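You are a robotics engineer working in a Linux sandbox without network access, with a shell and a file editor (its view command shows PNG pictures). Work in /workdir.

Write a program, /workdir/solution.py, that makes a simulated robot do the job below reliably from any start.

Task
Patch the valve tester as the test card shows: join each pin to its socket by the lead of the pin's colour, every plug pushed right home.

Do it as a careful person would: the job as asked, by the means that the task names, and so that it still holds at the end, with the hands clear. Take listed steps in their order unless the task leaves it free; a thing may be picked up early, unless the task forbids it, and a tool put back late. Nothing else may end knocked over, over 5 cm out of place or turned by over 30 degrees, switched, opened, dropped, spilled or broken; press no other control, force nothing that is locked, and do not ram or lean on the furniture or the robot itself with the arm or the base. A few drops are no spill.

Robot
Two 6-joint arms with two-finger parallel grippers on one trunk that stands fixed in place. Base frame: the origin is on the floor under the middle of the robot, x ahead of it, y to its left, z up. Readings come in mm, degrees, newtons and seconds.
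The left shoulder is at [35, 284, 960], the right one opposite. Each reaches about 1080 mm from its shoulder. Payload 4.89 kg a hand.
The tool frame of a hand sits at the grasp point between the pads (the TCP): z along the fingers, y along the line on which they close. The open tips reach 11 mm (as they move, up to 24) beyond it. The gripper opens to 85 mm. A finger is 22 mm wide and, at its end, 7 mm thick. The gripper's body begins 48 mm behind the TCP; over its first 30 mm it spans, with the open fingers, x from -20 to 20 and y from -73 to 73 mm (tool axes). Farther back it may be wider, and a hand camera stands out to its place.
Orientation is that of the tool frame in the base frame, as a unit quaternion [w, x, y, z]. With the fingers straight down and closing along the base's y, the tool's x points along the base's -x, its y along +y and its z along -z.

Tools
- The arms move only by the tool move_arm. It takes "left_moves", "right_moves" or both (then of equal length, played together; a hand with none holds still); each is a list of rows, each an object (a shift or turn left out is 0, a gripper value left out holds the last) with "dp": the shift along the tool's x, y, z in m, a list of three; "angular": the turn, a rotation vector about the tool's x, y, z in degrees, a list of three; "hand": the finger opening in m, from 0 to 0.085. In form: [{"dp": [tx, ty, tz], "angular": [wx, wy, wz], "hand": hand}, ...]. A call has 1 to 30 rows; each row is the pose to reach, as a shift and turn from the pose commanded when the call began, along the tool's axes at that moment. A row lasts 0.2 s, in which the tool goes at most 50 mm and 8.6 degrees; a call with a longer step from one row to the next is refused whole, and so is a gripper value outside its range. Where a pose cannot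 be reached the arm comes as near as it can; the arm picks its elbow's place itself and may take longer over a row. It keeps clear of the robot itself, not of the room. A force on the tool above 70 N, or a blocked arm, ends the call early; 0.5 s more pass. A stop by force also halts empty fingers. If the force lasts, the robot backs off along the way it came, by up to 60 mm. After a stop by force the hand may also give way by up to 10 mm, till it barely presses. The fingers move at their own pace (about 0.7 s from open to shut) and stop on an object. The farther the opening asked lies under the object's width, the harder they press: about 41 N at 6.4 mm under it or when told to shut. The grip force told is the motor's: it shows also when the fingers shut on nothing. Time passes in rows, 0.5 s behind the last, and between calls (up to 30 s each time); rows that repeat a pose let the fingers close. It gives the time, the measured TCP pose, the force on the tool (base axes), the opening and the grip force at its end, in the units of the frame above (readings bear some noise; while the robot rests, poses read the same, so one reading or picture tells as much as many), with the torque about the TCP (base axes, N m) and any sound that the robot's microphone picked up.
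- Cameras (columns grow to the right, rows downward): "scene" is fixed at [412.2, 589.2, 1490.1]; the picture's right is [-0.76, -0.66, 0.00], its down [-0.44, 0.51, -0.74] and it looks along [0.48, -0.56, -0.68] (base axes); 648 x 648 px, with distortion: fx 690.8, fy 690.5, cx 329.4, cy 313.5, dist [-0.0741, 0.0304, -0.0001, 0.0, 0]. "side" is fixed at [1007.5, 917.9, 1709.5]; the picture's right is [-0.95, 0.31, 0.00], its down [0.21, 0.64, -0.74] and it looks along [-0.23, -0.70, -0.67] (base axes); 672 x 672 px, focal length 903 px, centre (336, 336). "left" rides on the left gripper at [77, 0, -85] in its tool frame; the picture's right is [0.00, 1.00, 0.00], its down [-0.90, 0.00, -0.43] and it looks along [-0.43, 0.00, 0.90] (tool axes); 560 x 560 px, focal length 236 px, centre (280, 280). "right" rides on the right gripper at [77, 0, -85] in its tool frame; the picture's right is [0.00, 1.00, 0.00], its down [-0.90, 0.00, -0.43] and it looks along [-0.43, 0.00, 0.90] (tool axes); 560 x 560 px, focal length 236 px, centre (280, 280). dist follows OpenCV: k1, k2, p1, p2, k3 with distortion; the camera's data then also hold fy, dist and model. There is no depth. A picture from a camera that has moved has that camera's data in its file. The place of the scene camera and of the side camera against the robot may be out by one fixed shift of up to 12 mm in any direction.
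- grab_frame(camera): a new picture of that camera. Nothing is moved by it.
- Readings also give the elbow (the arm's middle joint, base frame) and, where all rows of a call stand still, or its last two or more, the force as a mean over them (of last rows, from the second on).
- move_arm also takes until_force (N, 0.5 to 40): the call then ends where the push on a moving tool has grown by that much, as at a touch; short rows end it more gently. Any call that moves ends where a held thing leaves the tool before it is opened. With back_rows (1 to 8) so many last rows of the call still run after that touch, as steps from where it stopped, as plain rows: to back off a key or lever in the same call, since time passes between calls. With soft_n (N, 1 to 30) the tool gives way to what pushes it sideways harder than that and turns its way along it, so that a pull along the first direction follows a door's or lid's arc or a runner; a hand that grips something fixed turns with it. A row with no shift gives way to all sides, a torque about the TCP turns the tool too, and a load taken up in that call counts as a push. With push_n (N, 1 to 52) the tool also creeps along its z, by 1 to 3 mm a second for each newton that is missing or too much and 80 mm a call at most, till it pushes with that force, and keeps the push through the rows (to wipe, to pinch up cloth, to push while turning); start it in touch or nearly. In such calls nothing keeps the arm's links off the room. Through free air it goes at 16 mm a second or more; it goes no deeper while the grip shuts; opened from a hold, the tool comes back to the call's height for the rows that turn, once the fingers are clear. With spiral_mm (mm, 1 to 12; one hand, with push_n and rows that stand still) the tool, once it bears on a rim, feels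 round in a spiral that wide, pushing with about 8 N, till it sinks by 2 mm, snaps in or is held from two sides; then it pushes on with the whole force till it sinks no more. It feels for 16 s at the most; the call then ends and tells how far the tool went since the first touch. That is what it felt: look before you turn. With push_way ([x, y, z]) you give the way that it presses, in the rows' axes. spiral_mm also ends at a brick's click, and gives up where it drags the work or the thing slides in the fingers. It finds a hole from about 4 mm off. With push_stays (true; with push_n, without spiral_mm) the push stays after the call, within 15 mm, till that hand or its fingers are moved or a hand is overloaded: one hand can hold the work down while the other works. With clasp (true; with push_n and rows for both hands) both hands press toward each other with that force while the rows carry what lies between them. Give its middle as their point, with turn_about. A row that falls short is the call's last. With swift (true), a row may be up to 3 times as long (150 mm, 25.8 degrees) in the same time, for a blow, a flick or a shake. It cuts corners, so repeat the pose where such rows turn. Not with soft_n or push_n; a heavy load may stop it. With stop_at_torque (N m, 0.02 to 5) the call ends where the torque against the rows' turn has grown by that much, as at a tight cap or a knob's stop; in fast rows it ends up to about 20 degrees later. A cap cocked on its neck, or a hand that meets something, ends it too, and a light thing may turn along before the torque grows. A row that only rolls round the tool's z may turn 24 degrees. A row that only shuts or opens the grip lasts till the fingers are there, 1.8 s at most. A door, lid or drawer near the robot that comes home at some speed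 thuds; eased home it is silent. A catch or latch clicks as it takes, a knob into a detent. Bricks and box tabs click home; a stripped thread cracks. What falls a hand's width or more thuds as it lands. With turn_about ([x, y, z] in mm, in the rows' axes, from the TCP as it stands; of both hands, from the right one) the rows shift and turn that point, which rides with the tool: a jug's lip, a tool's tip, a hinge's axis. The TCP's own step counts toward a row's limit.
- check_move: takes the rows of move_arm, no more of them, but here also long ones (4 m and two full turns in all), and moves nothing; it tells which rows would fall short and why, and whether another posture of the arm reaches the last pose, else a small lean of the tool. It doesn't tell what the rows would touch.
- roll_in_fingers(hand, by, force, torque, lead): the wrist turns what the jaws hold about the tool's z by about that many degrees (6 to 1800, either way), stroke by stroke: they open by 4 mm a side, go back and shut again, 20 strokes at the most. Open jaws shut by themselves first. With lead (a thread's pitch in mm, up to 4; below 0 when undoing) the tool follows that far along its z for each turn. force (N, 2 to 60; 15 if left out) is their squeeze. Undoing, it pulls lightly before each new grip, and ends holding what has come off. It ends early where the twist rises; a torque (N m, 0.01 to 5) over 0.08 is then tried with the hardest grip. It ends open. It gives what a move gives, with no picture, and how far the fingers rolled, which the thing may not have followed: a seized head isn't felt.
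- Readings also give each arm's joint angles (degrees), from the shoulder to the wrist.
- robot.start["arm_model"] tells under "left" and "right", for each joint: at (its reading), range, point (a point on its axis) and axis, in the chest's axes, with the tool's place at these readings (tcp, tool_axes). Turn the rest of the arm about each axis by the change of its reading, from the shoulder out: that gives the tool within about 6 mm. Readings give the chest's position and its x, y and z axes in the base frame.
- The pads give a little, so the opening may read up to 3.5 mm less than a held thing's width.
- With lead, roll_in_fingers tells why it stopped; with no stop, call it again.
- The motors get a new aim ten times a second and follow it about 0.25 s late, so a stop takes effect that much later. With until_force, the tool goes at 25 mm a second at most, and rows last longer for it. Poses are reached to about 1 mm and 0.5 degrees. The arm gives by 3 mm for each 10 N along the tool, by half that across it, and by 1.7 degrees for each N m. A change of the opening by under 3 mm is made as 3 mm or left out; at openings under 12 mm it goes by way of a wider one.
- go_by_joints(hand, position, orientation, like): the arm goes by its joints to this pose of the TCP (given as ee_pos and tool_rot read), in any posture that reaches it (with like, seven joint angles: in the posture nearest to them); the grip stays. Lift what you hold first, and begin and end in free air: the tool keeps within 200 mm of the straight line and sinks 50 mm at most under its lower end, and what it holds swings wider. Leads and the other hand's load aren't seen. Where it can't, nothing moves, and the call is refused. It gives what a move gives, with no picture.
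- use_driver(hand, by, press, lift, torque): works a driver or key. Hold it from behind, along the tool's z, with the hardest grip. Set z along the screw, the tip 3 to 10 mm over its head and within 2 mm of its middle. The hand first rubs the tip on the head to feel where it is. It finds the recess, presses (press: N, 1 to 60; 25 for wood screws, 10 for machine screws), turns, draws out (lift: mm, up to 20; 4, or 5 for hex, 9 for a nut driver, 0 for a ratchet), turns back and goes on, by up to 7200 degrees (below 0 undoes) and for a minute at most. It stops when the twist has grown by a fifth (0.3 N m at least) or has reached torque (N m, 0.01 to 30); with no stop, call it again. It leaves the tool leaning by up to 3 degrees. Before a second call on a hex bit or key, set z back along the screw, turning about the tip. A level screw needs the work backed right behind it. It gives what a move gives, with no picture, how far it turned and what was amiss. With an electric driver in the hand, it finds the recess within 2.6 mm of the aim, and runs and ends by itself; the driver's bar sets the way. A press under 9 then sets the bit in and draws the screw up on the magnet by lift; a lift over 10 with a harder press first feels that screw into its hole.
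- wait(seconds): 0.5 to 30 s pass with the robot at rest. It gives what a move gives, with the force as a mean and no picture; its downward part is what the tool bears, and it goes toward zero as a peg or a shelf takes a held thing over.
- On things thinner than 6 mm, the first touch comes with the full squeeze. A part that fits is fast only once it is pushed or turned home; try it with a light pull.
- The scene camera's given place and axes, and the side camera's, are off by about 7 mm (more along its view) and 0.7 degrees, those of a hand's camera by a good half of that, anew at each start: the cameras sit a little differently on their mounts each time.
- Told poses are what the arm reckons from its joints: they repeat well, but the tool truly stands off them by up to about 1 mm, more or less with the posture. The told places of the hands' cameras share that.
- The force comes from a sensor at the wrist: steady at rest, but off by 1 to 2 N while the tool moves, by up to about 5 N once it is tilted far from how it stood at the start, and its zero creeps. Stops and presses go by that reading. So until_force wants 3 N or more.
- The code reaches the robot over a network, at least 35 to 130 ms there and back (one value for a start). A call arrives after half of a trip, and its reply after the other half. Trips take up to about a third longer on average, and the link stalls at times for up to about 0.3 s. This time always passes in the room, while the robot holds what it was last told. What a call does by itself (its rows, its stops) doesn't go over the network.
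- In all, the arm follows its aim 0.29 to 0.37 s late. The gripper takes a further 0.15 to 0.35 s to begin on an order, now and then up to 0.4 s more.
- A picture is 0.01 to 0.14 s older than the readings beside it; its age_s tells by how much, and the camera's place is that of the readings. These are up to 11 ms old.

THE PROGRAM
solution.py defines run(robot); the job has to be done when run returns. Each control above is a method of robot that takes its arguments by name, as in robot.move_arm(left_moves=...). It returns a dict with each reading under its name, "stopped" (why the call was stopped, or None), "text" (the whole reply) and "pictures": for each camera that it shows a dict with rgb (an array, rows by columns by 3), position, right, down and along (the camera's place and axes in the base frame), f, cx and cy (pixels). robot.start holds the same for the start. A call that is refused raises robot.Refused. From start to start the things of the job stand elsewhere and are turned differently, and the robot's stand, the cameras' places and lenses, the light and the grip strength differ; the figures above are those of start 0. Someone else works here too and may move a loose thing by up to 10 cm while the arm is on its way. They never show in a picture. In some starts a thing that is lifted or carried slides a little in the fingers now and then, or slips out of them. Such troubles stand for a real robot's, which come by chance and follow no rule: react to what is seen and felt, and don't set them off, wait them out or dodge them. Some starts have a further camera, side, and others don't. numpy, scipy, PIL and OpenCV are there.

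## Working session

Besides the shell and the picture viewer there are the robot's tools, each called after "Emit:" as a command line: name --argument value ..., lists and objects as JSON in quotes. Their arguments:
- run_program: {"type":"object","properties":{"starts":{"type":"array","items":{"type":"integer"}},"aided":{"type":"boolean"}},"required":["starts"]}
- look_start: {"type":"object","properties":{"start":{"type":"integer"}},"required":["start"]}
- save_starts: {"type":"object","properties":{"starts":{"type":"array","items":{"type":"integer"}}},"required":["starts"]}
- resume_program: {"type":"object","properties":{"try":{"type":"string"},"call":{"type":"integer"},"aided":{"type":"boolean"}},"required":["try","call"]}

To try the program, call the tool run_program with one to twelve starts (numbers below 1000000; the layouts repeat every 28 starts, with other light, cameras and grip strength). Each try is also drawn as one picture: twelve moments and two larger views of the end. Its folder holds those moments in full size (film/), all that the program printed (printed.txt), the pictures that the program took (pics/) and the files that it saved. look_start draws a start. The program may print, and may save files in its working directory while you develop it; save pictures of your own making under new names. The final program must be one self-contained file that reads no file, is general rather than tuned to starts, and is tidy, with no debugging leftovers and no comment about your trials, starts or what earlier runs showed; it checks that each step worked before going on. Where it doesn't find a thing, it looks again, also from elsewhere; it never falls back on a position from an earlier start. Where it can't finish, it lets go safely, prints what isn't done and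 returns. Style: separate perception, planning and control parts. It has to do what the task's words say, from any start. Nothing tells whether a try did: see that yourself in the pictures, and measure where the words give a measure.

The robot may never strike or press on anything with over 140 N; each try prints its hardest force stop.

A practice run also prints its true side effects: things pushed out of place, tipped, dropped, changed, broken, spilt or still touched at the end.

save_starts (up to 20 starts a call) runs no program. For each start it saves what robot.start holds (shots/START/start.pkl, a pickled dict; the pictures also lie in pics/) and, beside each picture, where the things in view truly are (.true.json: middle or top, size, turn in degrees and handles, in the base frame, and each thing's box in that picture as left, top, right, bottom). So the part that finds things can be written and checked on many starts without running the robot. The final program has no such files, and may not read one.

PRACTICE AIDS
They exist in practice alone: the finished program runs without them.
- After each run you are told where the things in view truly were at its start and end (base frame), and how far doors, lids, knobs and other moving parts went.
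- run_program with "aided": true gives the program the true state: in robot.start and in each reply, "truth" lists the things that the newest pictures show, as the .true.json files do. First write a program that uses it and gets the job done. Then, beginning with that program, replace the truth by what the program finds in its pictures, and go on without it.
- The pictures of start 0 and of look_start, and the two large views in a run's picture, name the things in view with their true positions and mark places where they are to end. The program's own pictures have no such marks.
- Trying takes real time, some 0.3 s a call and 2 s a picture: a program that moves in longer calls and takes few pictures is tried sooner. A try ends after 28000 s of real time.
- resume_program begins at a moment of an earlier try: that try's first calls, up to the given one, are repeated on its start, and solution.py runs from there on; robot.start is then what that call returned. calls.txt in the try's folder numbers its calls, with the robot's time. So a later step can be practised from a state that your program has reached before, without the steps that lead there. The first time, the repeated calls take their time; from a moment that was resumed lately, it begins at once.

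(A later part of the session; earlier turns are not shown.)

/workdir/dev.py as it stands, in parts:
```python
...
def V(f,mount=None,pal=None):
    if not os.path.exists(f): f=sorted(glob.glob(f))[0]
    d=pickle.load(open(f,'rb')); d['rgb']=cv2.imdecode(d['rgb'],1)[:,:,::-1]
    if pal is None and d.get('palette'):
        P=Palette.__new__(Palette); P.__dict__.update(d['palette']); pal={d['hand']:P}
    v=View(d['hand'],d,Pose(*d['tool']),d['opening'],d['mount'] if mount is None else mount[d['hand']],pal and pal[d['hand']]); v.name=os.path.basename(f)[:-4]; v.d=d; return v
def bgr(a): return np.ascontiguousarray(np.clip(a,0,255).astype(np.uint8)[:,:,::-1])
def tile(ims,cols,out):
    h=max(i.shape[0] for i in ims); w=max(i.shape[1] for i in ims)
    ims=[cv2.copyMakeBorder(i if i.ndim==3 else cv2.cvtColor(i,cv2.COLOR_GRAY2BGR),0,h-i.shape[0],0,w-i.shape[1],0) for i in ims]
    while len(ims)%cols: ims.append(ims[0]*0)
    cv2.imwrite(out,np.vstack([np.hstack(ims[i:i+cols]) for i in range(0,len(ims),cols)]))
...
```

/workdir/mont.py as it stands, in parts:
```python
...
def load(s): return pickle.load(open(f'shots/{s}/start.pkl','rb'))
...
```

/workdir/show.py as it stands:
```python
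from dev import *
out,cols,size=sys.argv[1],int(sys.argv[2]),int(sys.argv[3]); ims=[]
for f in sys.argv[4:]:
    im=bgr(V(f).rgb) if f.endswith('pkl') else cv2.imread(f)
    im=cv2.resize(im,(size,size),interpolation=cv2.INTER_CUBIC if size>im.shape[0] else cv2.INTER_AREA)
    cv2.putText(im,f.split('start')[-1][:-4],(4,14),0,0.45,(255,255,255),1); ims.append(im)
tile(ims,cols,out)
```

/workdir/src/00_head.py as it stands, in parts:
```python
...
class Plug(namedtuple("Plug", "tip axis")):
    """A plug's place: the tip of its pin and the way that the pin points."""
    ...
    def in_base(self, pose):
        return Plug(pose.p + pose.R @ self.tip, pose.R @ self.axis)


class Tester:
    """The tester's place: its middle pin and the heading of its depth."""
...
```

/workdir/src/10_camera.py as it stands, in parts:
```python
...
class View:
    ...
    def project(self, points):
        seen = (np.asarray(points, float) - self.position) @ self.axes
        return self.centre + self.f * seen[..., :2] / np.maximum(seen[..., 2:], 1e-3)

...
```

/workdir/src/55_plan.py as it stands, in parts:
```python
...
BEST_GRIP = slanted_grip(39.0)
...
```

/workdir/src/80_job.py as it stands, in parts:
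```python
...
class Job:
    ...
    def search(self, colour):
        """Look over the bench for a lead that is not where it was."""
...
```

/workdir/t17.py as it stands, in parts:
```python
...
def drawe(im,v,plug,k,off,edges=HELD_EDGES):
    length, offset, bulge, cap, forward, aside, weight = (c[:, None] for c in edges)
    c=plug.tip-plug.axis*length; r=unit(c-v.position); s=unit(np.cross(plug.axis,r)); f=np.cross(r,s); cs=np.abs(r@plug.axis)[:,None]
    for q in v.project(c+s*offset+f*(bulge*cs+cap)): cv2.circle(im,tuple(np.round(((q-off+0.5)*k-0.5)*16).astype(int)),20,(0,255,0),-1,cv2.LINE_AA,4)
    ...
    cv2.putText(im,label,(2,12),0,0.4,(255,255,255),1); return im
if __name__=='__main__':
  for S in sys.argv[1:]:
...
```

Emit:
run_program --starts '[2,4,5,6,8,10,19,25]' --aided true

```text
start 2: the program ran to its end; ended at 1612 s after 925 calls; force stops 0; side effects: vt tester was pushed out of place; vt green lead a is still touched; vt green lead b is still touched; picture: runs/013_start2/film.png
truly, at the start (base frame, mm): brown test lead middle [712.0, 197.0, 743.0]; brown test plug middle [700.0, 111.0, 746.0], turned 3.0 degrees; brown test plug middle [734.0, 112.0, 746.0], turned 3.0 degrees; red test lead middle [866.0, -448.0, 743.0]; red test plug middle [846.0, -363.0, 746.0], turned 2.0 degrees; red test plug middle [880.0, -362.0, 746.0], turned 2.0 degrees; orange test lead middle [929.0, 206.0, 743.0]; orange test plug middle [916.0, 120.0, 746.0], turned 3.0 degrees; orange test plug middle [950.0, 121.0, 746.0], turned 3.0 degrees; yellow test lead middle [696.0, -463.0, 743.0]; yellow test plug middle [696.0, -375.0, 746.0], turned -11.0 degrees; yellow test plug middle [729.0, -382.0, 746.0], turned -11.0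 degrees; green test lead middle [791.0, 204.0, 743.0]; green test plug middle [779.0, 118.0, 746.0], turned 3.0 degrees; green test plug middle [813.0, 120.0, 746.0], turned 3.0 degrees; blue test lead middle [997.0, -464.0, 743.0]
truly, at the end (base frame, mm): brown test lead middle [903.0, 314.0, 834.0]; brown test plug middle [865.0, 265.0, 818.0], turned 132.0 degrees; brown test plug middle [884.0, 349.0, 800.0], turned 149.0 degrees; red test lead middle [845.0, 304.0, 882.0]; red test plug middle [858.0, 327.0, 799.0], turned -36.0 degrees; red test plug middle [891.0, 287.0, 818.0], turned -114.0 degrees; orange test lead middle [856.0, 311.0, 888.0]; orange test plug middle [917.0, 308.0, 819.0], turned 104.0 degrees; orange test plug middle [831.0, 306.0, 798.0], turned 136.0 degrees; yellow test lead middle [789.0, 241.0, 817.0]; yellow test plug middle [760.0, 178.0, 814.0], turned 41.0 degrees; yellow test plug middle [722.0, 273.0, 755.0], turned -85.0 degrees; green test lead middle [762.0, -202.0, 922.0]; green test plug middle [844.0, -229.0, 846.0], turned -58.0 degrees; green test plug middle [731.0, -152.0, 870.0], turned -175.0 degrees; blue test lead middle [752.0, 198.0, 831.0]
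yellow lead: the plug does not go home
grey lead: the pin does not find its hole
grey lead: the pin does not find its hole
grey lead: the plug has shifted in the fingers
grey lead: the hanging plug does not keep still
brown lead: the pin does not find its hole
orange lead: the pin does not find its hole
orange lead: the plug has shifted in the fingers
orange lead: the pin does not find its hole
orange lead: the plug has shifted in the fingers
green lead: the plug has shifted in the fingers
green lead: a move ended early (it fell short)
green lead: a move ended early (it fell short)
green lead: a move ended early (it fell short)
green lead: a move ended early (it fell short)
green lead: the plug has shifted in the fingers
green lead: a move ended early (it fell short)
green lead: a move ended early (it fell short)
green lead: the plug has shifted in the fingers
failed ['_green'] Setback('the plug has shifted in the fingers')

start 4: the program ran to its end; ended at 722 s after 426 calls; force stops 0; side effects: vt brown lead b is still touched; picture: runs/013_start4/film.png
truly, at the start (base frame, mm): brown test lead middle [692.0, 194.0, 743.0]; brown test plug middle [658.0, 113.0, 746.0], turned -11.0 degrees; brown test plug middle [692.0, 107.0, 746.0], turned -11.0 degrees; red test lead middle [811.0, -358.0, 743.0]; red test plug middle [798.0, -272.0, 746.0], turned -3.0 degrees; red test plug middle [832.0, -273.0, 746.0], turned -3.0 degrees; orange test lead middle [887.0, 294.0, 743.0]; orange test plug middle [869.0, 209.0, 746.0], turned -1.0 degrees; orange test plug middle [903.0, 208.0, 746.0], turned -1.0 degrees; yellow test lead middle [641.0, -216.0, 743.0]; yellow test plug middle [647.0, -129.0, 746.0], turned -15.0 degrees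; yellow test plug middle [679.0, -137.0, 746.0], turned -15.0 degrees; green test lead middle [760.0, 327.0, 743.0]; green test plug middle [725.0, 248.0, 746.0], turned -13.0 degrees; green test plug middle [758.0, 240.0, 746.0], turned -13.0 degrees; blue test lead middle [891.0, -330.0, 743.0]
truly, at the end (base frame, mm): brown test lead middle [761.0, 318.0, 976.0]; brown test plug middle [763.0, 319.0, 839.0], turned -134.0 degrees; brown test plug middle [822.0, 264.0, 1028.0], turned -114.0 degrees; red test lead middle [811.0, -358.0, 743.0]; red test plug middle [798.0, -272.0, 746.0], turned -3.0 degrees; red test plug middle [832.0, -273.0, 746.0], turned -3.0 degrees; orange test lead middle [886.0, 294.0, 743.0]; orange test plug middle [869.0, 209.0, 746.0], turned -1.0 degrees; orange test plug middle [903.0, 208.0, 746.0], turned -1.0 degrees; yellow test lead middle [833.0, -18.0, 858.0]; yellow test plug middle [850.0, -81.0, 813.0], turned 85.0 degrees; yellow test plug middle [801.0, 22.0, 792.0], turned 10.0 degrees; green test lead middle [760.0, 327.0, 743.0]; green test plug middle [725.0, 248.0, 746.0], turned -13.0 degrees; green test plug middle [758.0, 240.0, 746.0], turned -13.0 degrees; blue test lead middle [830.0, -68.0, 833.0]
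grey lead: a move ended early (it fell short)
brown lead: the lead is not where it was
brown lead: the hanging plug does not keep still
brown lead: the hanging plug does not keep still
brown lead: the hanging plug was not caught well
brown lead: the hanging plug does not keep still
brown lead: the hanging plug does not keep still
brown lead: the hanging plug does not keep still
brown lead: the hanging plug does not keep still
brown lead: the hanging plug does not keep still
failed ['_brown'] Setback('the hanging plug does not keep still')

start 5: the program ran to its end; ended at 332 s after 219 calls; force stops 0; side effects: vt blue lead a is still touched; picture: runs/013_start5/film.png
truly, at the start (base frame, mm): brown test lead middle [641.0, 149.0, 743.0]; brown test plug middle [628.0, 63.0, 746.0], turned 3.0 degrees; brown test plug middle [662.0, 65.0, 746.0], turned 3.0 degrees; red test lead middle [812.0, -498.0, 743.0]; red test plug middle [794.0, -412.0, 746.0], turned 1.0 degrees; red test plug middle [828.0, -412.0, 746.0], turned 1.0 degrees; orange test lead middle [883.0, 134.0, 743.0]; orange test plug middle [863.0, 49.0, 746.0], turned -2.0 degrees; orange test plug middle [897.0, 48.0, 746.0], turned -2.0 degrees; yellow test lead middle [644.0, -390.0, 743.0]; yellow test plug middle [650.0, -303.0, 746.0], turned -15.0 degrees; yellow test plug middle [682.0, -312.0, 746.0], turned -15.0 degrees; green test lead middle [716.0, 125.0, 743.0]; green test plug middle [723.0, 38.0, 746.0], turned 15.0 degrees; green test plug middle [755.0, 47.0, 746.0], turned 15.0 degrees; blue test lead middle [864.0, -507.0, 743.0]
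truly, at the end (base frame, mm): brown test lead middle [641.0, 149.0, 743.0]; brown test plug middle [628.0, 63.0, 746.0], turned 3.0 degrees; brown test plug middle [662.0, 65.0, 746.0], turned 3.0 degrees; red test lead middle [812.0, -498.0, 743.0]; red test plug middle [794.0, -412.0, 746.0], turned 1.0 degrees; red test plug middle [828.0, -412.0, 746.0], turned 1.0 degrees; orange test lead middle [883.0, 134.0, 743.0]; orange test plug middle [863.0, 49.0, 746.0], turned -2.0 degrees; orange test plug middle [897.0, 48.0, 746.0], turned -2.0 degrees; yellow test lead middle [644.0, -390.0, 743.0]; yellow test plug middle [650.0, -303.0, 746.0], turned -15.0 degrees; yellow test plug middle [682.0, -312.0, 746.0], turned -15.0 degrees; green test lead middle [716.0, 125.0, 743.0]; green test plug middle [723.0, 38.0, 746.0], turned 15.0 degrees; green test plug middle [755.0, 47.0, 746.0], turned 15.0 degrees; blue test lead middle [801.0, -221.0, 894.0]
blue lead: the pin does not find its hole
blue lead: the pin does not find its hole
blue lead: the pin does not find its hole
blue lead: the pin does not find its hole
blue lead: the plug has shifted in the fingers
failed ['_blue'] NotImplementedError('pull_out')

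start 6: the program ran to its end; ended at 1352 s after 797 calls; force stops 1, the hardest at 81 N; side effects: vt tester tipped; vt tester was pushed out of place; vt green lead a is still touched; vt green lead b is still touched; picture: runs/013_start6/film.png
truly, at the start (base frame, mm): brown test lead middle [684.0, 160.0, 743.0]; brown test plug middle [675.0, 74.0, 746.0], turned 5.0 degrees; brown test plug middle [708.0, 77.0, 746.0], turned 5.0 degrees; red test lead middle [814.0, -421.0, 743.0]; red test plug middle [795.0, -336.0, 746.0], turned 1.0 degrees; red test plug middle [829.0, -335.0, 746.0], turned 1.0 degrees; orange test lead middle [883.0, 242.0, 743.0]; orange test plug middle [865.0, 157.0, 746.0], turned 0.0 degrees; orange test plug middle [899.0, 156.0, 746.0], turned 0.0 degrees; yellow test lead middle [637.0, -427.0, 743.0]; yellow test plug middle [653.0, -341.0, 746.0], turned -22.0 degrees; yellow test plug middle [684.0, -353.0, 746.0], turned -21.0 degrees; green test lead middle [739.0, 251.0, 743.0]; green test plug middle [722.0, 165.0, 746.0], turned 0.0 degrees; green test plug middle [756.0, 165.0, 746.0], turned 0.0 degrees; blue test lead middle [955.0, -398.0, 743.0]
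truly, at the end (base frame, mm): brown test lead middle [970.0, 70.0, 902.0]; brown test plug middle [935.0, 65.0, 872.0], turned 77.0 degrees; brown test plug middle [964.0, 133.0, 921.0], turned 157.0 degrees; red test lead middle [985.0, 34.0, 924.0]; red test plug middle [939.0, 109.0, 921.0], turned -29.0 degrees; red test plug middle [959.0, 89.0, 872.0], turned -110.0 degrees; orange test lead middle [995.0, 38.0, 924.0]; orange test plug middle [984.0, 113.0, 872.0], turned 69.0 degrees; orange test plug middle [915.0, 86.0, 921.0], turned 107.0 degrees; yellow test lead middle [875.0, -23.0, 921.0]; yellow test plug middle [837.0, -30.0, 872.0], turned 39.0 degrees; yellow test plug middle [821.0, 61.0, 957.0], turned 33.0 degrees; green test lead middle [764.0, -123.0, 931.0]; green test plug middle [722.0, -79.0, 869.0], turned -177.0 degrees; green test plug middle [822.0, -171.0, 845.0], turned -126.0 degrees; blue test lead middle [868.0, -41.0, 886.0]
yellow lead: the plug does not go home
brown lead: the hanging plug does not keep still
brown lead: the hanging plug does not keep still
orange lead: the hanging plug was not caught well
orange lead: the plug has shifted in the fingers
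orange lead: the pin does not find its hole
orange lead: the plug has shifted in the fingers
orange lead: the hanging plug was not caught well
green lead: the pin does not find its hole
green lead: the plug has shifted in the fingers
green lead: a move ended early (it fell short)
green lead: a move ended early (it fell short)
green lead: a move ended early (stopped in row 11 (right hand): the force on the tool passed its limit at 81 N (the readings are from after the stop); the commanded pose is now the measured one)
green lead: a move ended early (it fell short)
green lead: a move ended early (it fell short)
green lead: a move ended early (stopped in row 10 (right hand): the held thing left the tool; the commanded pose is now the measured one)
green lead: the plug has shifted in the fingers
failed ['_green'] Setback('the plug has shifted in the fingers')

start 8: the program ran to its end; ended at 1497 s after 818 calls; force stops 0; side effects: vt green lead b is still touched; vt red lead is still touched; picture: runs/013_start8/film.png
truly, at the start (base frame, mm): brown test lead middle [634.0, 149.0, 743.0]; brown test plug middle [631.0, 62.0, 746.0], turned 9.0 degrees; brown test plug middle [664.0, 67.0, 746.0], turned 9.0 degrees; red test lead middle [815.0, -432.0, 743.0]; red test plug middle [798.0, -347.0, 746.0], turned 0.0 degrees; red test plug middle [832.0, -347.0, 746.0], turned 0.0 degrees; orange test lead middle [886.0, 199.0, 743.0]; orange test plug middle [868.0, 113.0, 746.0], turned 0.0 degrees; orange test plug middle [902.0, 113.0, 746.0], turned 0.0 degrees; yellow test lead middle [633.0, -351.0, 743.0]; yellow test plug middle [636.0, -264.0, 746.0], turned -13.0 degrees; yellow test plug middle [669.0, -272.0, 746.0],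 turned -13.0 degrees; green test lead middle [758.0, 240.0, 743.0]; green test plug middle [726.0, 159.0, 746.0], turned -10.0 degrees; green test plug middle [760.0, 153.0, 746.0], turned -10.0 degrees; blue test lead middle [892.0, -435.0, 743.0]
truly, at the end (base frame, mm): brown test lead middle [723.0, -52.0, 822.0]; brown test plug middle [758.0, -108.0, 812.0], turned -162.0 degrees; brown test plug middle [691.0, -55.0, 792.0], turned -157.0 degrees; red test lead middle [737.0, -101.0, 851.0]; red test plug middle [699.0, -88.0, 792.0], turned 41.0 degrees; red test plug middle [750.0, -75.0, 811.0], turned -28.0 degrees; orange test lead middle [737.0, -97.0, 866.0]; orange test plug middle [742.0, -42.0, 812.0], turned 177.0 degrees; orange test plug middle [707.0, -121.0, 792.0], turned 180.0 degrees; yellow test lead middle [749.0, -191.0, 870.0]; yellow test plug middle [791.0, -240.0, 811.0], turned 87.0 degrees; yellow test plug middle [716.0, -154.0, 792.0], turned 25.0 degrees; green test lead middle [742.0, -201.0, 875.0]; green test plug middle [799.0, -273.0, 811.0], turned -26.0 degrees; green test plug middle [726.0, -108.0, 827.0], turned -158.0 degrees; blue test lead middle [765.0, -257.0, 842.0]
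blue lead: the plug does not go home
blue lead: the plug does not go home
blue lead: the plug does not go home
blue lead: the plug does not go home
red lead: the plug does not go home
red lead: the pin does not find its hole
red lead: the plug has shifted in the fingers
orange lead: the pin does not find its hole
orange lead: the plug has shifted in the fingers
green lead: a move ended early (it fell short)
green lead: the plug has shifted in the fingers
failed ['_green'] NotImplementedError('pull_out')

start 10: the program ran to its end; ended at 1364 s after 716 calls; force stops 0; side effects: none; picture: runs/013_start10/film.png
truly, at the start (base frame, mm): brown test lead middle [668.0, 134.0, 743.0]; brown test plug middle [658.0, 47.0, 746.0], turned 5.0 degrees; brown test plug middle [692.0, 50.0, 746.0], turned 5.0 degrees; red test lead middle [828.0, -487.0, 743.0]; red test plug middle [797.0, -401.0, 746.0], turned 9.0 degrees; red test plug middle [832.0, -404.0, 746.0], turned 10.0 degrees; orange test lead middle [882.0, 142.0, 743.0]; orange test plug middle [865.0, 56.0, 746.0], turned 0.0 degrees; orange test plug middle [899.0, 56.0, 746.0], turned 0.0 degrees; yellow test lead middle [659.0, -440.0, 743.0]; yellow test plug middle [644.0, -355.0, 746.0], turned -2.0 degrees; yellow test plug middle [678.0, -356.0, 746.0], turned -2.0 degrees; green test lead middle [743.0, 130.0, 743.0]; green test plug middle [726.0, 45.0, 746.0], turned 0.0 degrees; green test plug middle [760.0, 45.0, 746.0], turned 0.0 degrees; blue test lead middle [867.0, -525.0, 744.0]
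truly, at the end (base frame, mm): brown test lead middle [781.0, -87.0, 843.0]; brown test plug middle [808.0, -115.0, 811.0], turned 146.0 degrees; brown test plug middle [755.0, -47.0, 792.0], turned -166.0 degrees; red test lead middle [765.0, -103.0, 875.0]; red test plug middle [755.0, -81.0, 792.0], turned 31.0 degrees; red test plug middle [808.0, -81.0, 811.0], turned -64.0 degrees; orange test lead middle [767.0, -92.0, 881.0]; orange test plug middle [808.0, -47.0, 811.0], turned 136.0 degrees; orange test plug middle [755.0, -115.0, 792.0], turned -178.0 degrees; yellow test lead middle [791.0, -192.0, 852.0]; yellow test plug middle [809.0, -251.0, 811.0], turned 90.0 degrees; yellow test plug middle [756.0, -149.0, 792.0], turned 11.0 degrees; green test lead middle [769.0, -224.0, 878.0]; green test plug middle [756.0, -183.0, 792.0], turned -151.0 degrees; green test plug middle [809.0, -285.0, 811.0], turned -104.0 degrees; blue test lead middle [763.0, -207.0, 842.0]
grey lead: the pin does not find its hole
orange lead: the plug does not go home
orange lead: the plug has shifted in the fingers
all done

start 19: the program ran to its end; ended at 1172 s after 712 calls; force stops 0; side effects: none; picture: runs/013_start19/film.png
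truly, at the start (base frame, mm): brown test lead middle [733.0, 127.0, 745.0]; brown test plug middle [698.0, 48.0, 746.0], turned -16.0 degrees; brown test plug middle [730.0, 39.0, 746.0], turned -16.0 degrees; red test lead middle [868.0, -404.0, 743.0]; red test plug middle [850.0, -318.0, 746.0], turned 0.0 degrees; red test plug middle [884.0, -318.0, 746.0], turned 0.0 degrees; orange test lead middle [932.0, 242.0, 743.0]; orange test plug middle [915.0, 156.0, 746.0], turned 0.0 degrees; orange test plug middle [949.0, 156.0, 746.0], turned 0.0 degrees; yellow test lead middle [723.0, -423.0, 743.0]; yellow test plug middle [698.0, -339.0, 746.0], turned 6.0 degrees; yellow test plug middle [733.0, -336.0, 746.0], turned 5.0 degrees; green test lead middle [680.0, 210.0, 743.0]; green test plug middle [697.0, 124.0, 746.0], turned 23.0 degrees; green test plug middle [729.0, 138.0, 746.0], turned 23.0 degrees; blue test lead middle [949.0, -427.0, 743.0]
truly, at the end (base frame, mm): brown test lead middle [862.0, 51.0, 834.0]; brown test plug middle [884.0, -7.0, 811.0], turned 175.0 degrees; brown test plug middle [838.0, 67.0, 794.0], turned 177.0 degrees; red test lead middle [854.0, 62.0, 837.0]; red test plug middle [887.0, 27.0, 811.0], turned -107.0 degrees; red test plug middle [835.0, 33.0, 792.0], turned 39.0 degrees; orange test lead middle [843.0, 30.0, 882.0]; orange test plug middle [891.0, 61.0, 811.0], turned 150.0 degrees; orange test plug middle [831.0, -1.0, 792.0], turned -130.0 degrees; yellow test lead middle [722.0, -424.0, 743.0]; yellow test plug middle [694.0, -341.0, 746.0], turned 8.0 degrees; yellow test plug middle [714.0, -340.0, 746.0], turned 18.0 degrees; green test lead middle [679.0, 212.0, 743.0]; green test plug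 middle [697.0, 124.0, 746.0], turned 23.0 degrees; green test plug middle [729.0, 143.0, 746.0], turned 23.0 degrees; blue test lead middle [834.0, -124.0, 875.0]
orange lead: the lead is not where it was
orange lead: the lead is not where it was
orange lead: the pin does not find its hole
yellow lead: the fingers missed the plug
yellow lead: the fingers missed the plug
yellow lead: the fingers missed the plug
yellow lead: the fingers missed the plug
yellow lead: the fingers missed the plug
yellow lead: the fingers missed the plug
yellow lead: the fingers missed the plug
yellow lead: the fingers missed the plug
yellow lead: the fingers missed the plug
failed ['_yellow'] Setback('the fingers missed the plug')

start 25: the program ran to its end; ended at 1513 s after 876 calls; force stops 0; side effects: vt green lead a is still touched; vt brown lead is still touched; vt red lead is still touched; picture: runs/013_start25/film.png
truly, at the start (base frame, mm): brown test lead middle [742.0, 202.0, 745.0]; brown test plug middle [702.0, 129.0, 746.0], turned -23.0 degrees; brown test plug middle [733.0, 115.0, 746.0], turned -23.0 degrees; red test lead middle [860.0, -322.0, 743.0]; red test plug middle [845.0, -236.0, 746.0], turned -1.0 degrees; red test plug middle [879.0, -237.0, 746.0], turned -1.0 degrees; orange test lead middle [932.0, 292.0, 743.0]; orange test plug middle [915.0, 206.0, 746.0], turned 0.0 degrees; orange test plug middle [949.0, 206.0, 746.0], turned 0.0 degrees; yellow test lead middle [686.0, -248.0, 743.0]; yellow test plug middle [686.0, -161.0, 746.0], turned -11.0 degrees; yellow test plug middle [719.0, -168.0, 746.0], turned -11.0 degrees; green test lead middle [708.0, 289.0, 743.0]; green test plug middle [690.0, 204.0,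 746.0], turned -1.0 degrees; green test plug middle [724.0, 203.0, 746.0], turned -1.0 degrees; blue test lead middle [1043.0, -320.0, 743.0]
truly, at the end (base frame, mm): brown test lead middle [809.0, 21.0, 850.0]; brown test plug middle [834.0, -13.0, 811.0], turned 163.0 degrees; brown test plug middle [771.0, 47.0, 792.0], turned -136.0 degrees; red test lead middle [812.0, -6.0, 845.0]; red test plug middle [776.0, 13.0, 792.0], turned 47.0 degrees; red test plug middle [828.0, 21.0, 813.0], turned -60.0 degrees; orange test lead middle [805.0, 5.0, 876.0]; orange test plug middle [823.0, 55.0, 811.0], turned -160.0 degrees; orange test plug middle [782.0, -21.0, 792.0], turned -168.0 degrees; yellow test lead middle [810.0, -99.0, 860.0]; yellow test plug middle [854.0, -147.0, 811.0], turned 115.0 degrees; yellow test plug middle [787.0, -54.0, 792.0], turned 2.0 degrees; green test lead middle [818.0, -96.0, 879.0]; green test plug middle [806.0, -1.0, 828.0], turned -117.0 degrees; green test plug middle [859.0, -180.0, 811.0], turned -98.0 degrees; blue test lead middle [827.0, -161.0, 839.0]
grey lead: the pin does not find its hole
brown lead: the pin does not find its hole
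red lead: the pin does not find its hole
red lead: the pin does not find its hole
red lead: the pin does not find its hole
red lead: the plug has shifted in the fingers
red lead: the pin does not find its hole
red lead: the pin does not find its hole
orange lead: the hanging plug was not caught well
orange lead: the hanging plug does not keep still
orange lead: a move ended early (it fell short)
green lead: a move ended early (it fell short)
green lead: a move ended early (it fell short)
green lead: the plug has shifted in the fingers
failed ['_green'] NotImplementedError('pull_out')
```

```bash
cd /workdir; python show.py v/a.png 2 800 runs/013_start10/*_end.pkl; grep -h "=====\|DAB\|PUSH\|^touch\|SETBACK\|^ways" runs/013_start10/log.txt | cut -c1-150
```

```text
===== blue
ways {left: [[0.08, 55.00], [0.08, -15.00]], right: [[0.08, -55.00], [0.08, 15.00]]} left
touch -0.59 [ 0.  -0.   0.7] 11 [23.1  0.1 44.3] 36.85 0.76
DAB [0. 0.] [7.97] [-0.4  0.3]
PUSH 24 18.20 True
touch 1.47 [ 0.1  0.2 -0.4] 14 [26.3 -0.5 39.9] 45.08 0.77
DAB [0. 0.] [6.07] [-0.9 -0. ]
PUSH 24 17.93 True
===== purple
ways {left: [[0.08, 55.00], [0.40, -15.00]], right: [[2.57, 15.00], [0.17, 0.00]]} left
touch 0.41 [-0.  -0.   0.3] 11 [26.   0.1 41. ] 45.60 0.77
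DAB [0. 0.] [1.03, 7.11] [ 1.  -0.1]
PUSH 24 18.07 True
touch 0.75 [0.2 0.3 0.1] 12 [28.9 -0.4 34.9] 47.23 0.76
DAB [0. 0.] [5.32] [ 0.  -0.2]
PUSH 24 8.27 False
PUSH 40 20.51 True
===== yellow
ways {left: [[7.13, 0.00], [0.12, -15.00]], right: [[0.25, -75.00], [0.08, 15.00]]} right
touch 0.15 [0.8 0.3 0.5] 5 [26.5 -0.3 42.5] 46.27 0.71
DAB [0. 0.] [6.16] [-0.1  0.7]
PUSH 24 17.89 True
touch 0.32 [-0.4  0.1 -0.1] 11 [26.1 -0.3 41.1] 42.43 0.81
DAB [0. 0.] [7.75] [ 0.2 -0.1]
PUSH 24 18.08 True
===== grey
ways {left: [[0.25, 75.00], [0.08, -15.00]], right: [[3.37, 15.00], [0.17, 0.00]]} left
touch 0.86 [ 0.2 -0.2  0.5] 8 [29.1 -0.1 40. ] 49.83 0.72
DAB [0. 0.] [0.71, 0.66] [ 0.1 -0.6]
DAB [1.6 0. ] [0.74, 0.80] [ 2.  -0.3]
DAB [-1.6  0. ] [0.46] [-1.7  0.3]
DAB [0.8 1.3] [0.56, 0.56] [0.6 1. ]
DAB [-0.8 -1.3] [0.54, 0.58] [-0.8 -1. ]
DAB [3.1 0. ] [1.84, 2.28] [ 3.6 -0.3]
DAB [-3.1  0. ] [0.54, 0.49] [-3.9 -0.1]
DAB [ 0.8 -1.3] [0.38] [ 0.8 -0.8]
DAB [-0.8  1.3] [0.53, 0.59] [-0.7  1.4]
SETBACK grey the pin does not find its hole
ways {left: [[2.48, 15.00], [0.08, -15.00]], right: [[3.37, 15.00], [6.01, 0.00]]} left
touch 0.42 [-0.5  0.   0.3] 11 [24.6 -0.3 44.7] 39.47 0.81
DAB [0. 0.] [1.92, 7.08] [-2.  -0.2]
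PUSH 24 18.68 True
touch 0.10 [-0.1  0.  -0.2] 9 [24.2 -0.5 43.1] 39.70 0.69
DAB [0. 0.] [7.62] [-0.5  0.1]
PUSH 24 18.16 True
===== brown
ways {left: [[0.08, 55.00], [0.08, -15.00]], right: [[2.45, -0.00], [0.08, 15.00]]} left
touch 0.34 [0.2 0.1 0.6] 8 [23.3 -0.2 40.8] 39.33 0.78
DAB [0. 0.] [6.09] [ 0.2 -0.2]
PUSH 24 18.23 True
touch -0.09 [ 0.5  0.3 -0. ] 7 [26.7 -0.5 39.8] 45.92 0.83
DAB [0. 0.] [6.21] [-0.9 -0.1]
PUSH 24 18.13 True
===== red
ways {left: [[1.41, 90.00], [0.08, -15.00]], right: [[5.92, -0.00], [0.17, 0.00]]} left
touch 0.78 [0.3 0.5 1.3] 6 [23.7  0.2 42. ] 37.57 0.71
DAB [0. 0.] [5.98] [ 0.5 -0.2]
PUSH 24 18.01 True
touch 0.00 [0.5 0.4 0. ] 9 [25.4 -0.4 42. ] 42.00 0.77
DAB [0. 0.] [6.17] [-0.3 -0.1]
PUSH 24 18.21 True
===== orange
ways {left: [[0.25, 75.00], [0.19, -0.00]], right: [[5.04, 15.00], [0.17, 0.00]]} left
touch 1.47 [0.2 1.2 0.9] 2 [27.4  0.3 39.8] 50.03 0.75
DAB [0. 0.] [1.09, 1.19] [ 0.2 -0.5]
DAB [1.6 0. ] [1.19, 1.23] [1.1 0.2]
DAB [-1.6  0. ] [1.24, 1.22] [-1.1 -0.3]
DAB [0.8 1.3] [1.15, 1.23] [0.9 1. ]
DAB [-0.8 -1.3] [1.36, 1.35] [-1.1 -1. ]
DAB [3.1 0. ] [5.00] [ 4.1 -0.2]
PUSH 24 5.79 False
PUSH 40 23.75 False
PUSH 52 23.85 False
SETBACK orange the plug does not go home
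ways {left: [[0.25, 75.00], [0.19, -0.00]], right: [[5.04, 15.00], [7.28, 90.00]]} left
touch 0.74 [0.3 1.7 0.6] 3 [22.1  0.2 34.2] 53.59 0.78
SETBACK orange the plug has shifted in the fingers
ways {left: [[0.33, 75.00], [0.19, -0.00]], right: [[5.04, 15.00], [0.20, 0.00]]} left
touch 0.41 [0.3 0.9 1.1] 2 [23.4  0.2 43. ] 37.45 0.71
DAB [0. 0.] [5.74] [ 0.3 -0.2]
PUSH 24 18.12 True
touch 0.21 [ 0.2  0.1 -0.2] 8 [27.1 -0.5 39.3] 45.42 0.74
DAB [0. 0.] [6.46] [ 0.6 -0.2]
PUSH 24 18.17 True
===== green
ways {left: [[9.43, 15.00], [0.47, -0.00]], right: [[0.25, -75.00], [0.17, 0.00]]} right
touch 0.70 [0.8 0.6 0. ] 2 [27.5 -0.6 39. ] 46.43 0.73
DAB [0. 0.] [5.81] [-1.2 -0.1]
PUSH 24 17.64 True
touch 0.62 [-0.7  0.1 -0.1] 7 [25.1 -0.2 43.1] 41.11 0.80
DAB [0. 0.] [5.95] [ 0.4 -0.3]
PUSH 24 23.12 True
===== white
ways {left: [[10.70, 35.00], [0.08, -15.00]], right: [[0.08, -55.00], [2.60, 15.00]]} right
touch 1.48 [-0.2 -0.9  0.6] 3 [30.1 -0.8 37.3] 51.41 0.69
DAB [0. 0.] [1.43, 1.44] [ 0.1 -0.4]
DAB [1.6 0. ] [1.59, 1.52] [1.9 0.7]
DAB [-1.6  0. ] [1.61, 1.63] [-1.7 -0.4]
DAB [0.8 1.3] [1.50, 1.68] [1.4 1.5]
DAB [-0.8 -1.3] [1.79, 1.77] [-1.5 -1.9]
DAB [3.1 0. ] [2.01, 5.54] [ 5.1 -0.5]
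PUSH 24 6.01 False
PUSH 40 23.34 True
touch -0.41 [-0.3  0.2  0.1] 2 [25.5  0.1 42.3] 42.86 0.78
DAB [0. 0.] [6.43] [-0.8  0.1]
PUSH 24 17.78 True
```

View /workdir/v/a.png

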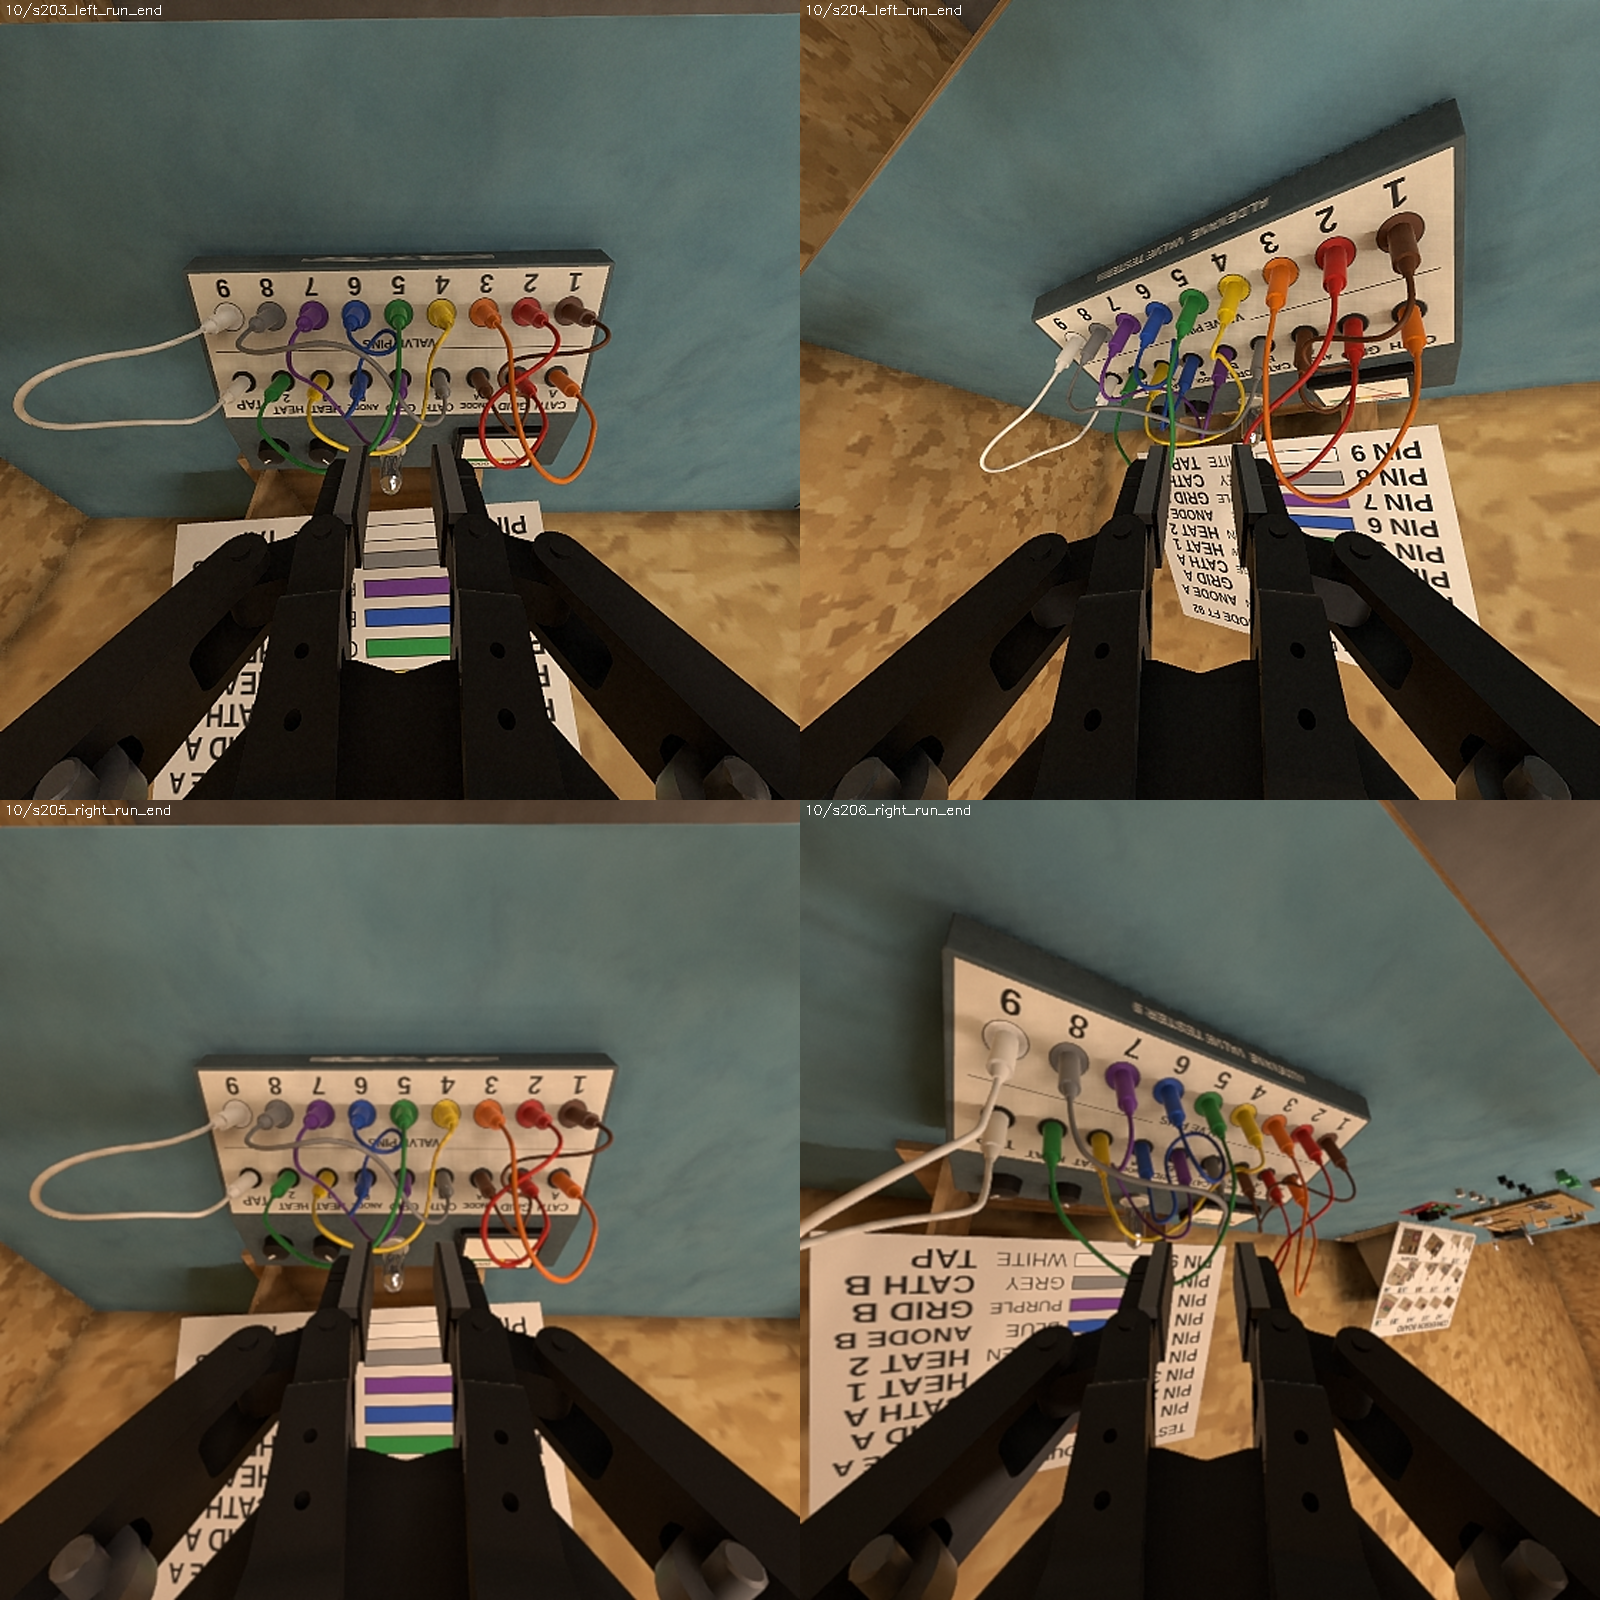

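```bash
cd /workdir; cat > t19.py <<'EOF'
from dev import *
from t17 import drawe
def cases(S):
    L=open(S+'/log.txt').read().split('\n'); out=[]; cur=None
    for l in L:
        m=re.search(r'snap (s\d+_\w+_feel_panel_\w+)',l)
        if m: last=m.group(1)
        if l.startswith('touch'): cur=dict(S=S,name=last,dabs=[],push=[]); out.append(cur)
        if l.startswith('DAB'):
            g=re.findall(r'\[([^\]]*)\]',l); cur['dabs'].append(([float(x) for x in g[1].split(',')],[float(x) for x in g[2].split()]))
        if l.startswith('PUSH'): cur['push'].append(l[5:])
    for c in out:
        o,y,g,mark=pickle.load(open(f"{S}/{c['name'][:4]}_touch.pkl",'rb')); c.update(T=Tester(o,y),grip=Plug(*g),mark=mark)
        c['hole']=c['dabs'][-1][1] if c['dabs'] and c['dabs'][-1][0][-1]>4 else None
    return out
def crop(v,p,label,k=4,dots=True):
    c=v.project(BEST_GRIP.in_base(v.tool).middle).round().astype(int); off=c-[22,50]
    im=cv2.resize(bgr(255*(v.rgb/255)**0.55)[off[1]:off[1]+125,off[0]:off[0]+44],None,fx=k,fy=k,interpolation=cv2.INTER_CUBIC)
    if dots: drawe(im,v,p.in_base(v.tool),k,off)
    cv2.putText(im,label,(2,12),0,0.4,(0,0,255),1); return im
if __name__=='__main__':
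    ims=[]
    for c in cases(sys.argv[1]):
        v=V(f"{c['S']}/{c['name']}.pkl"); ims.append(crop(v,c['grip'],f"{c['name'][:6]} {c['grip'].slant:.0f} {c['hole'] and c['hole'][0]}"))
    tile(ims[:22],11,'v/a.png')
EOF
python t19.py runs/013_start10
```

```text
(no output)
```

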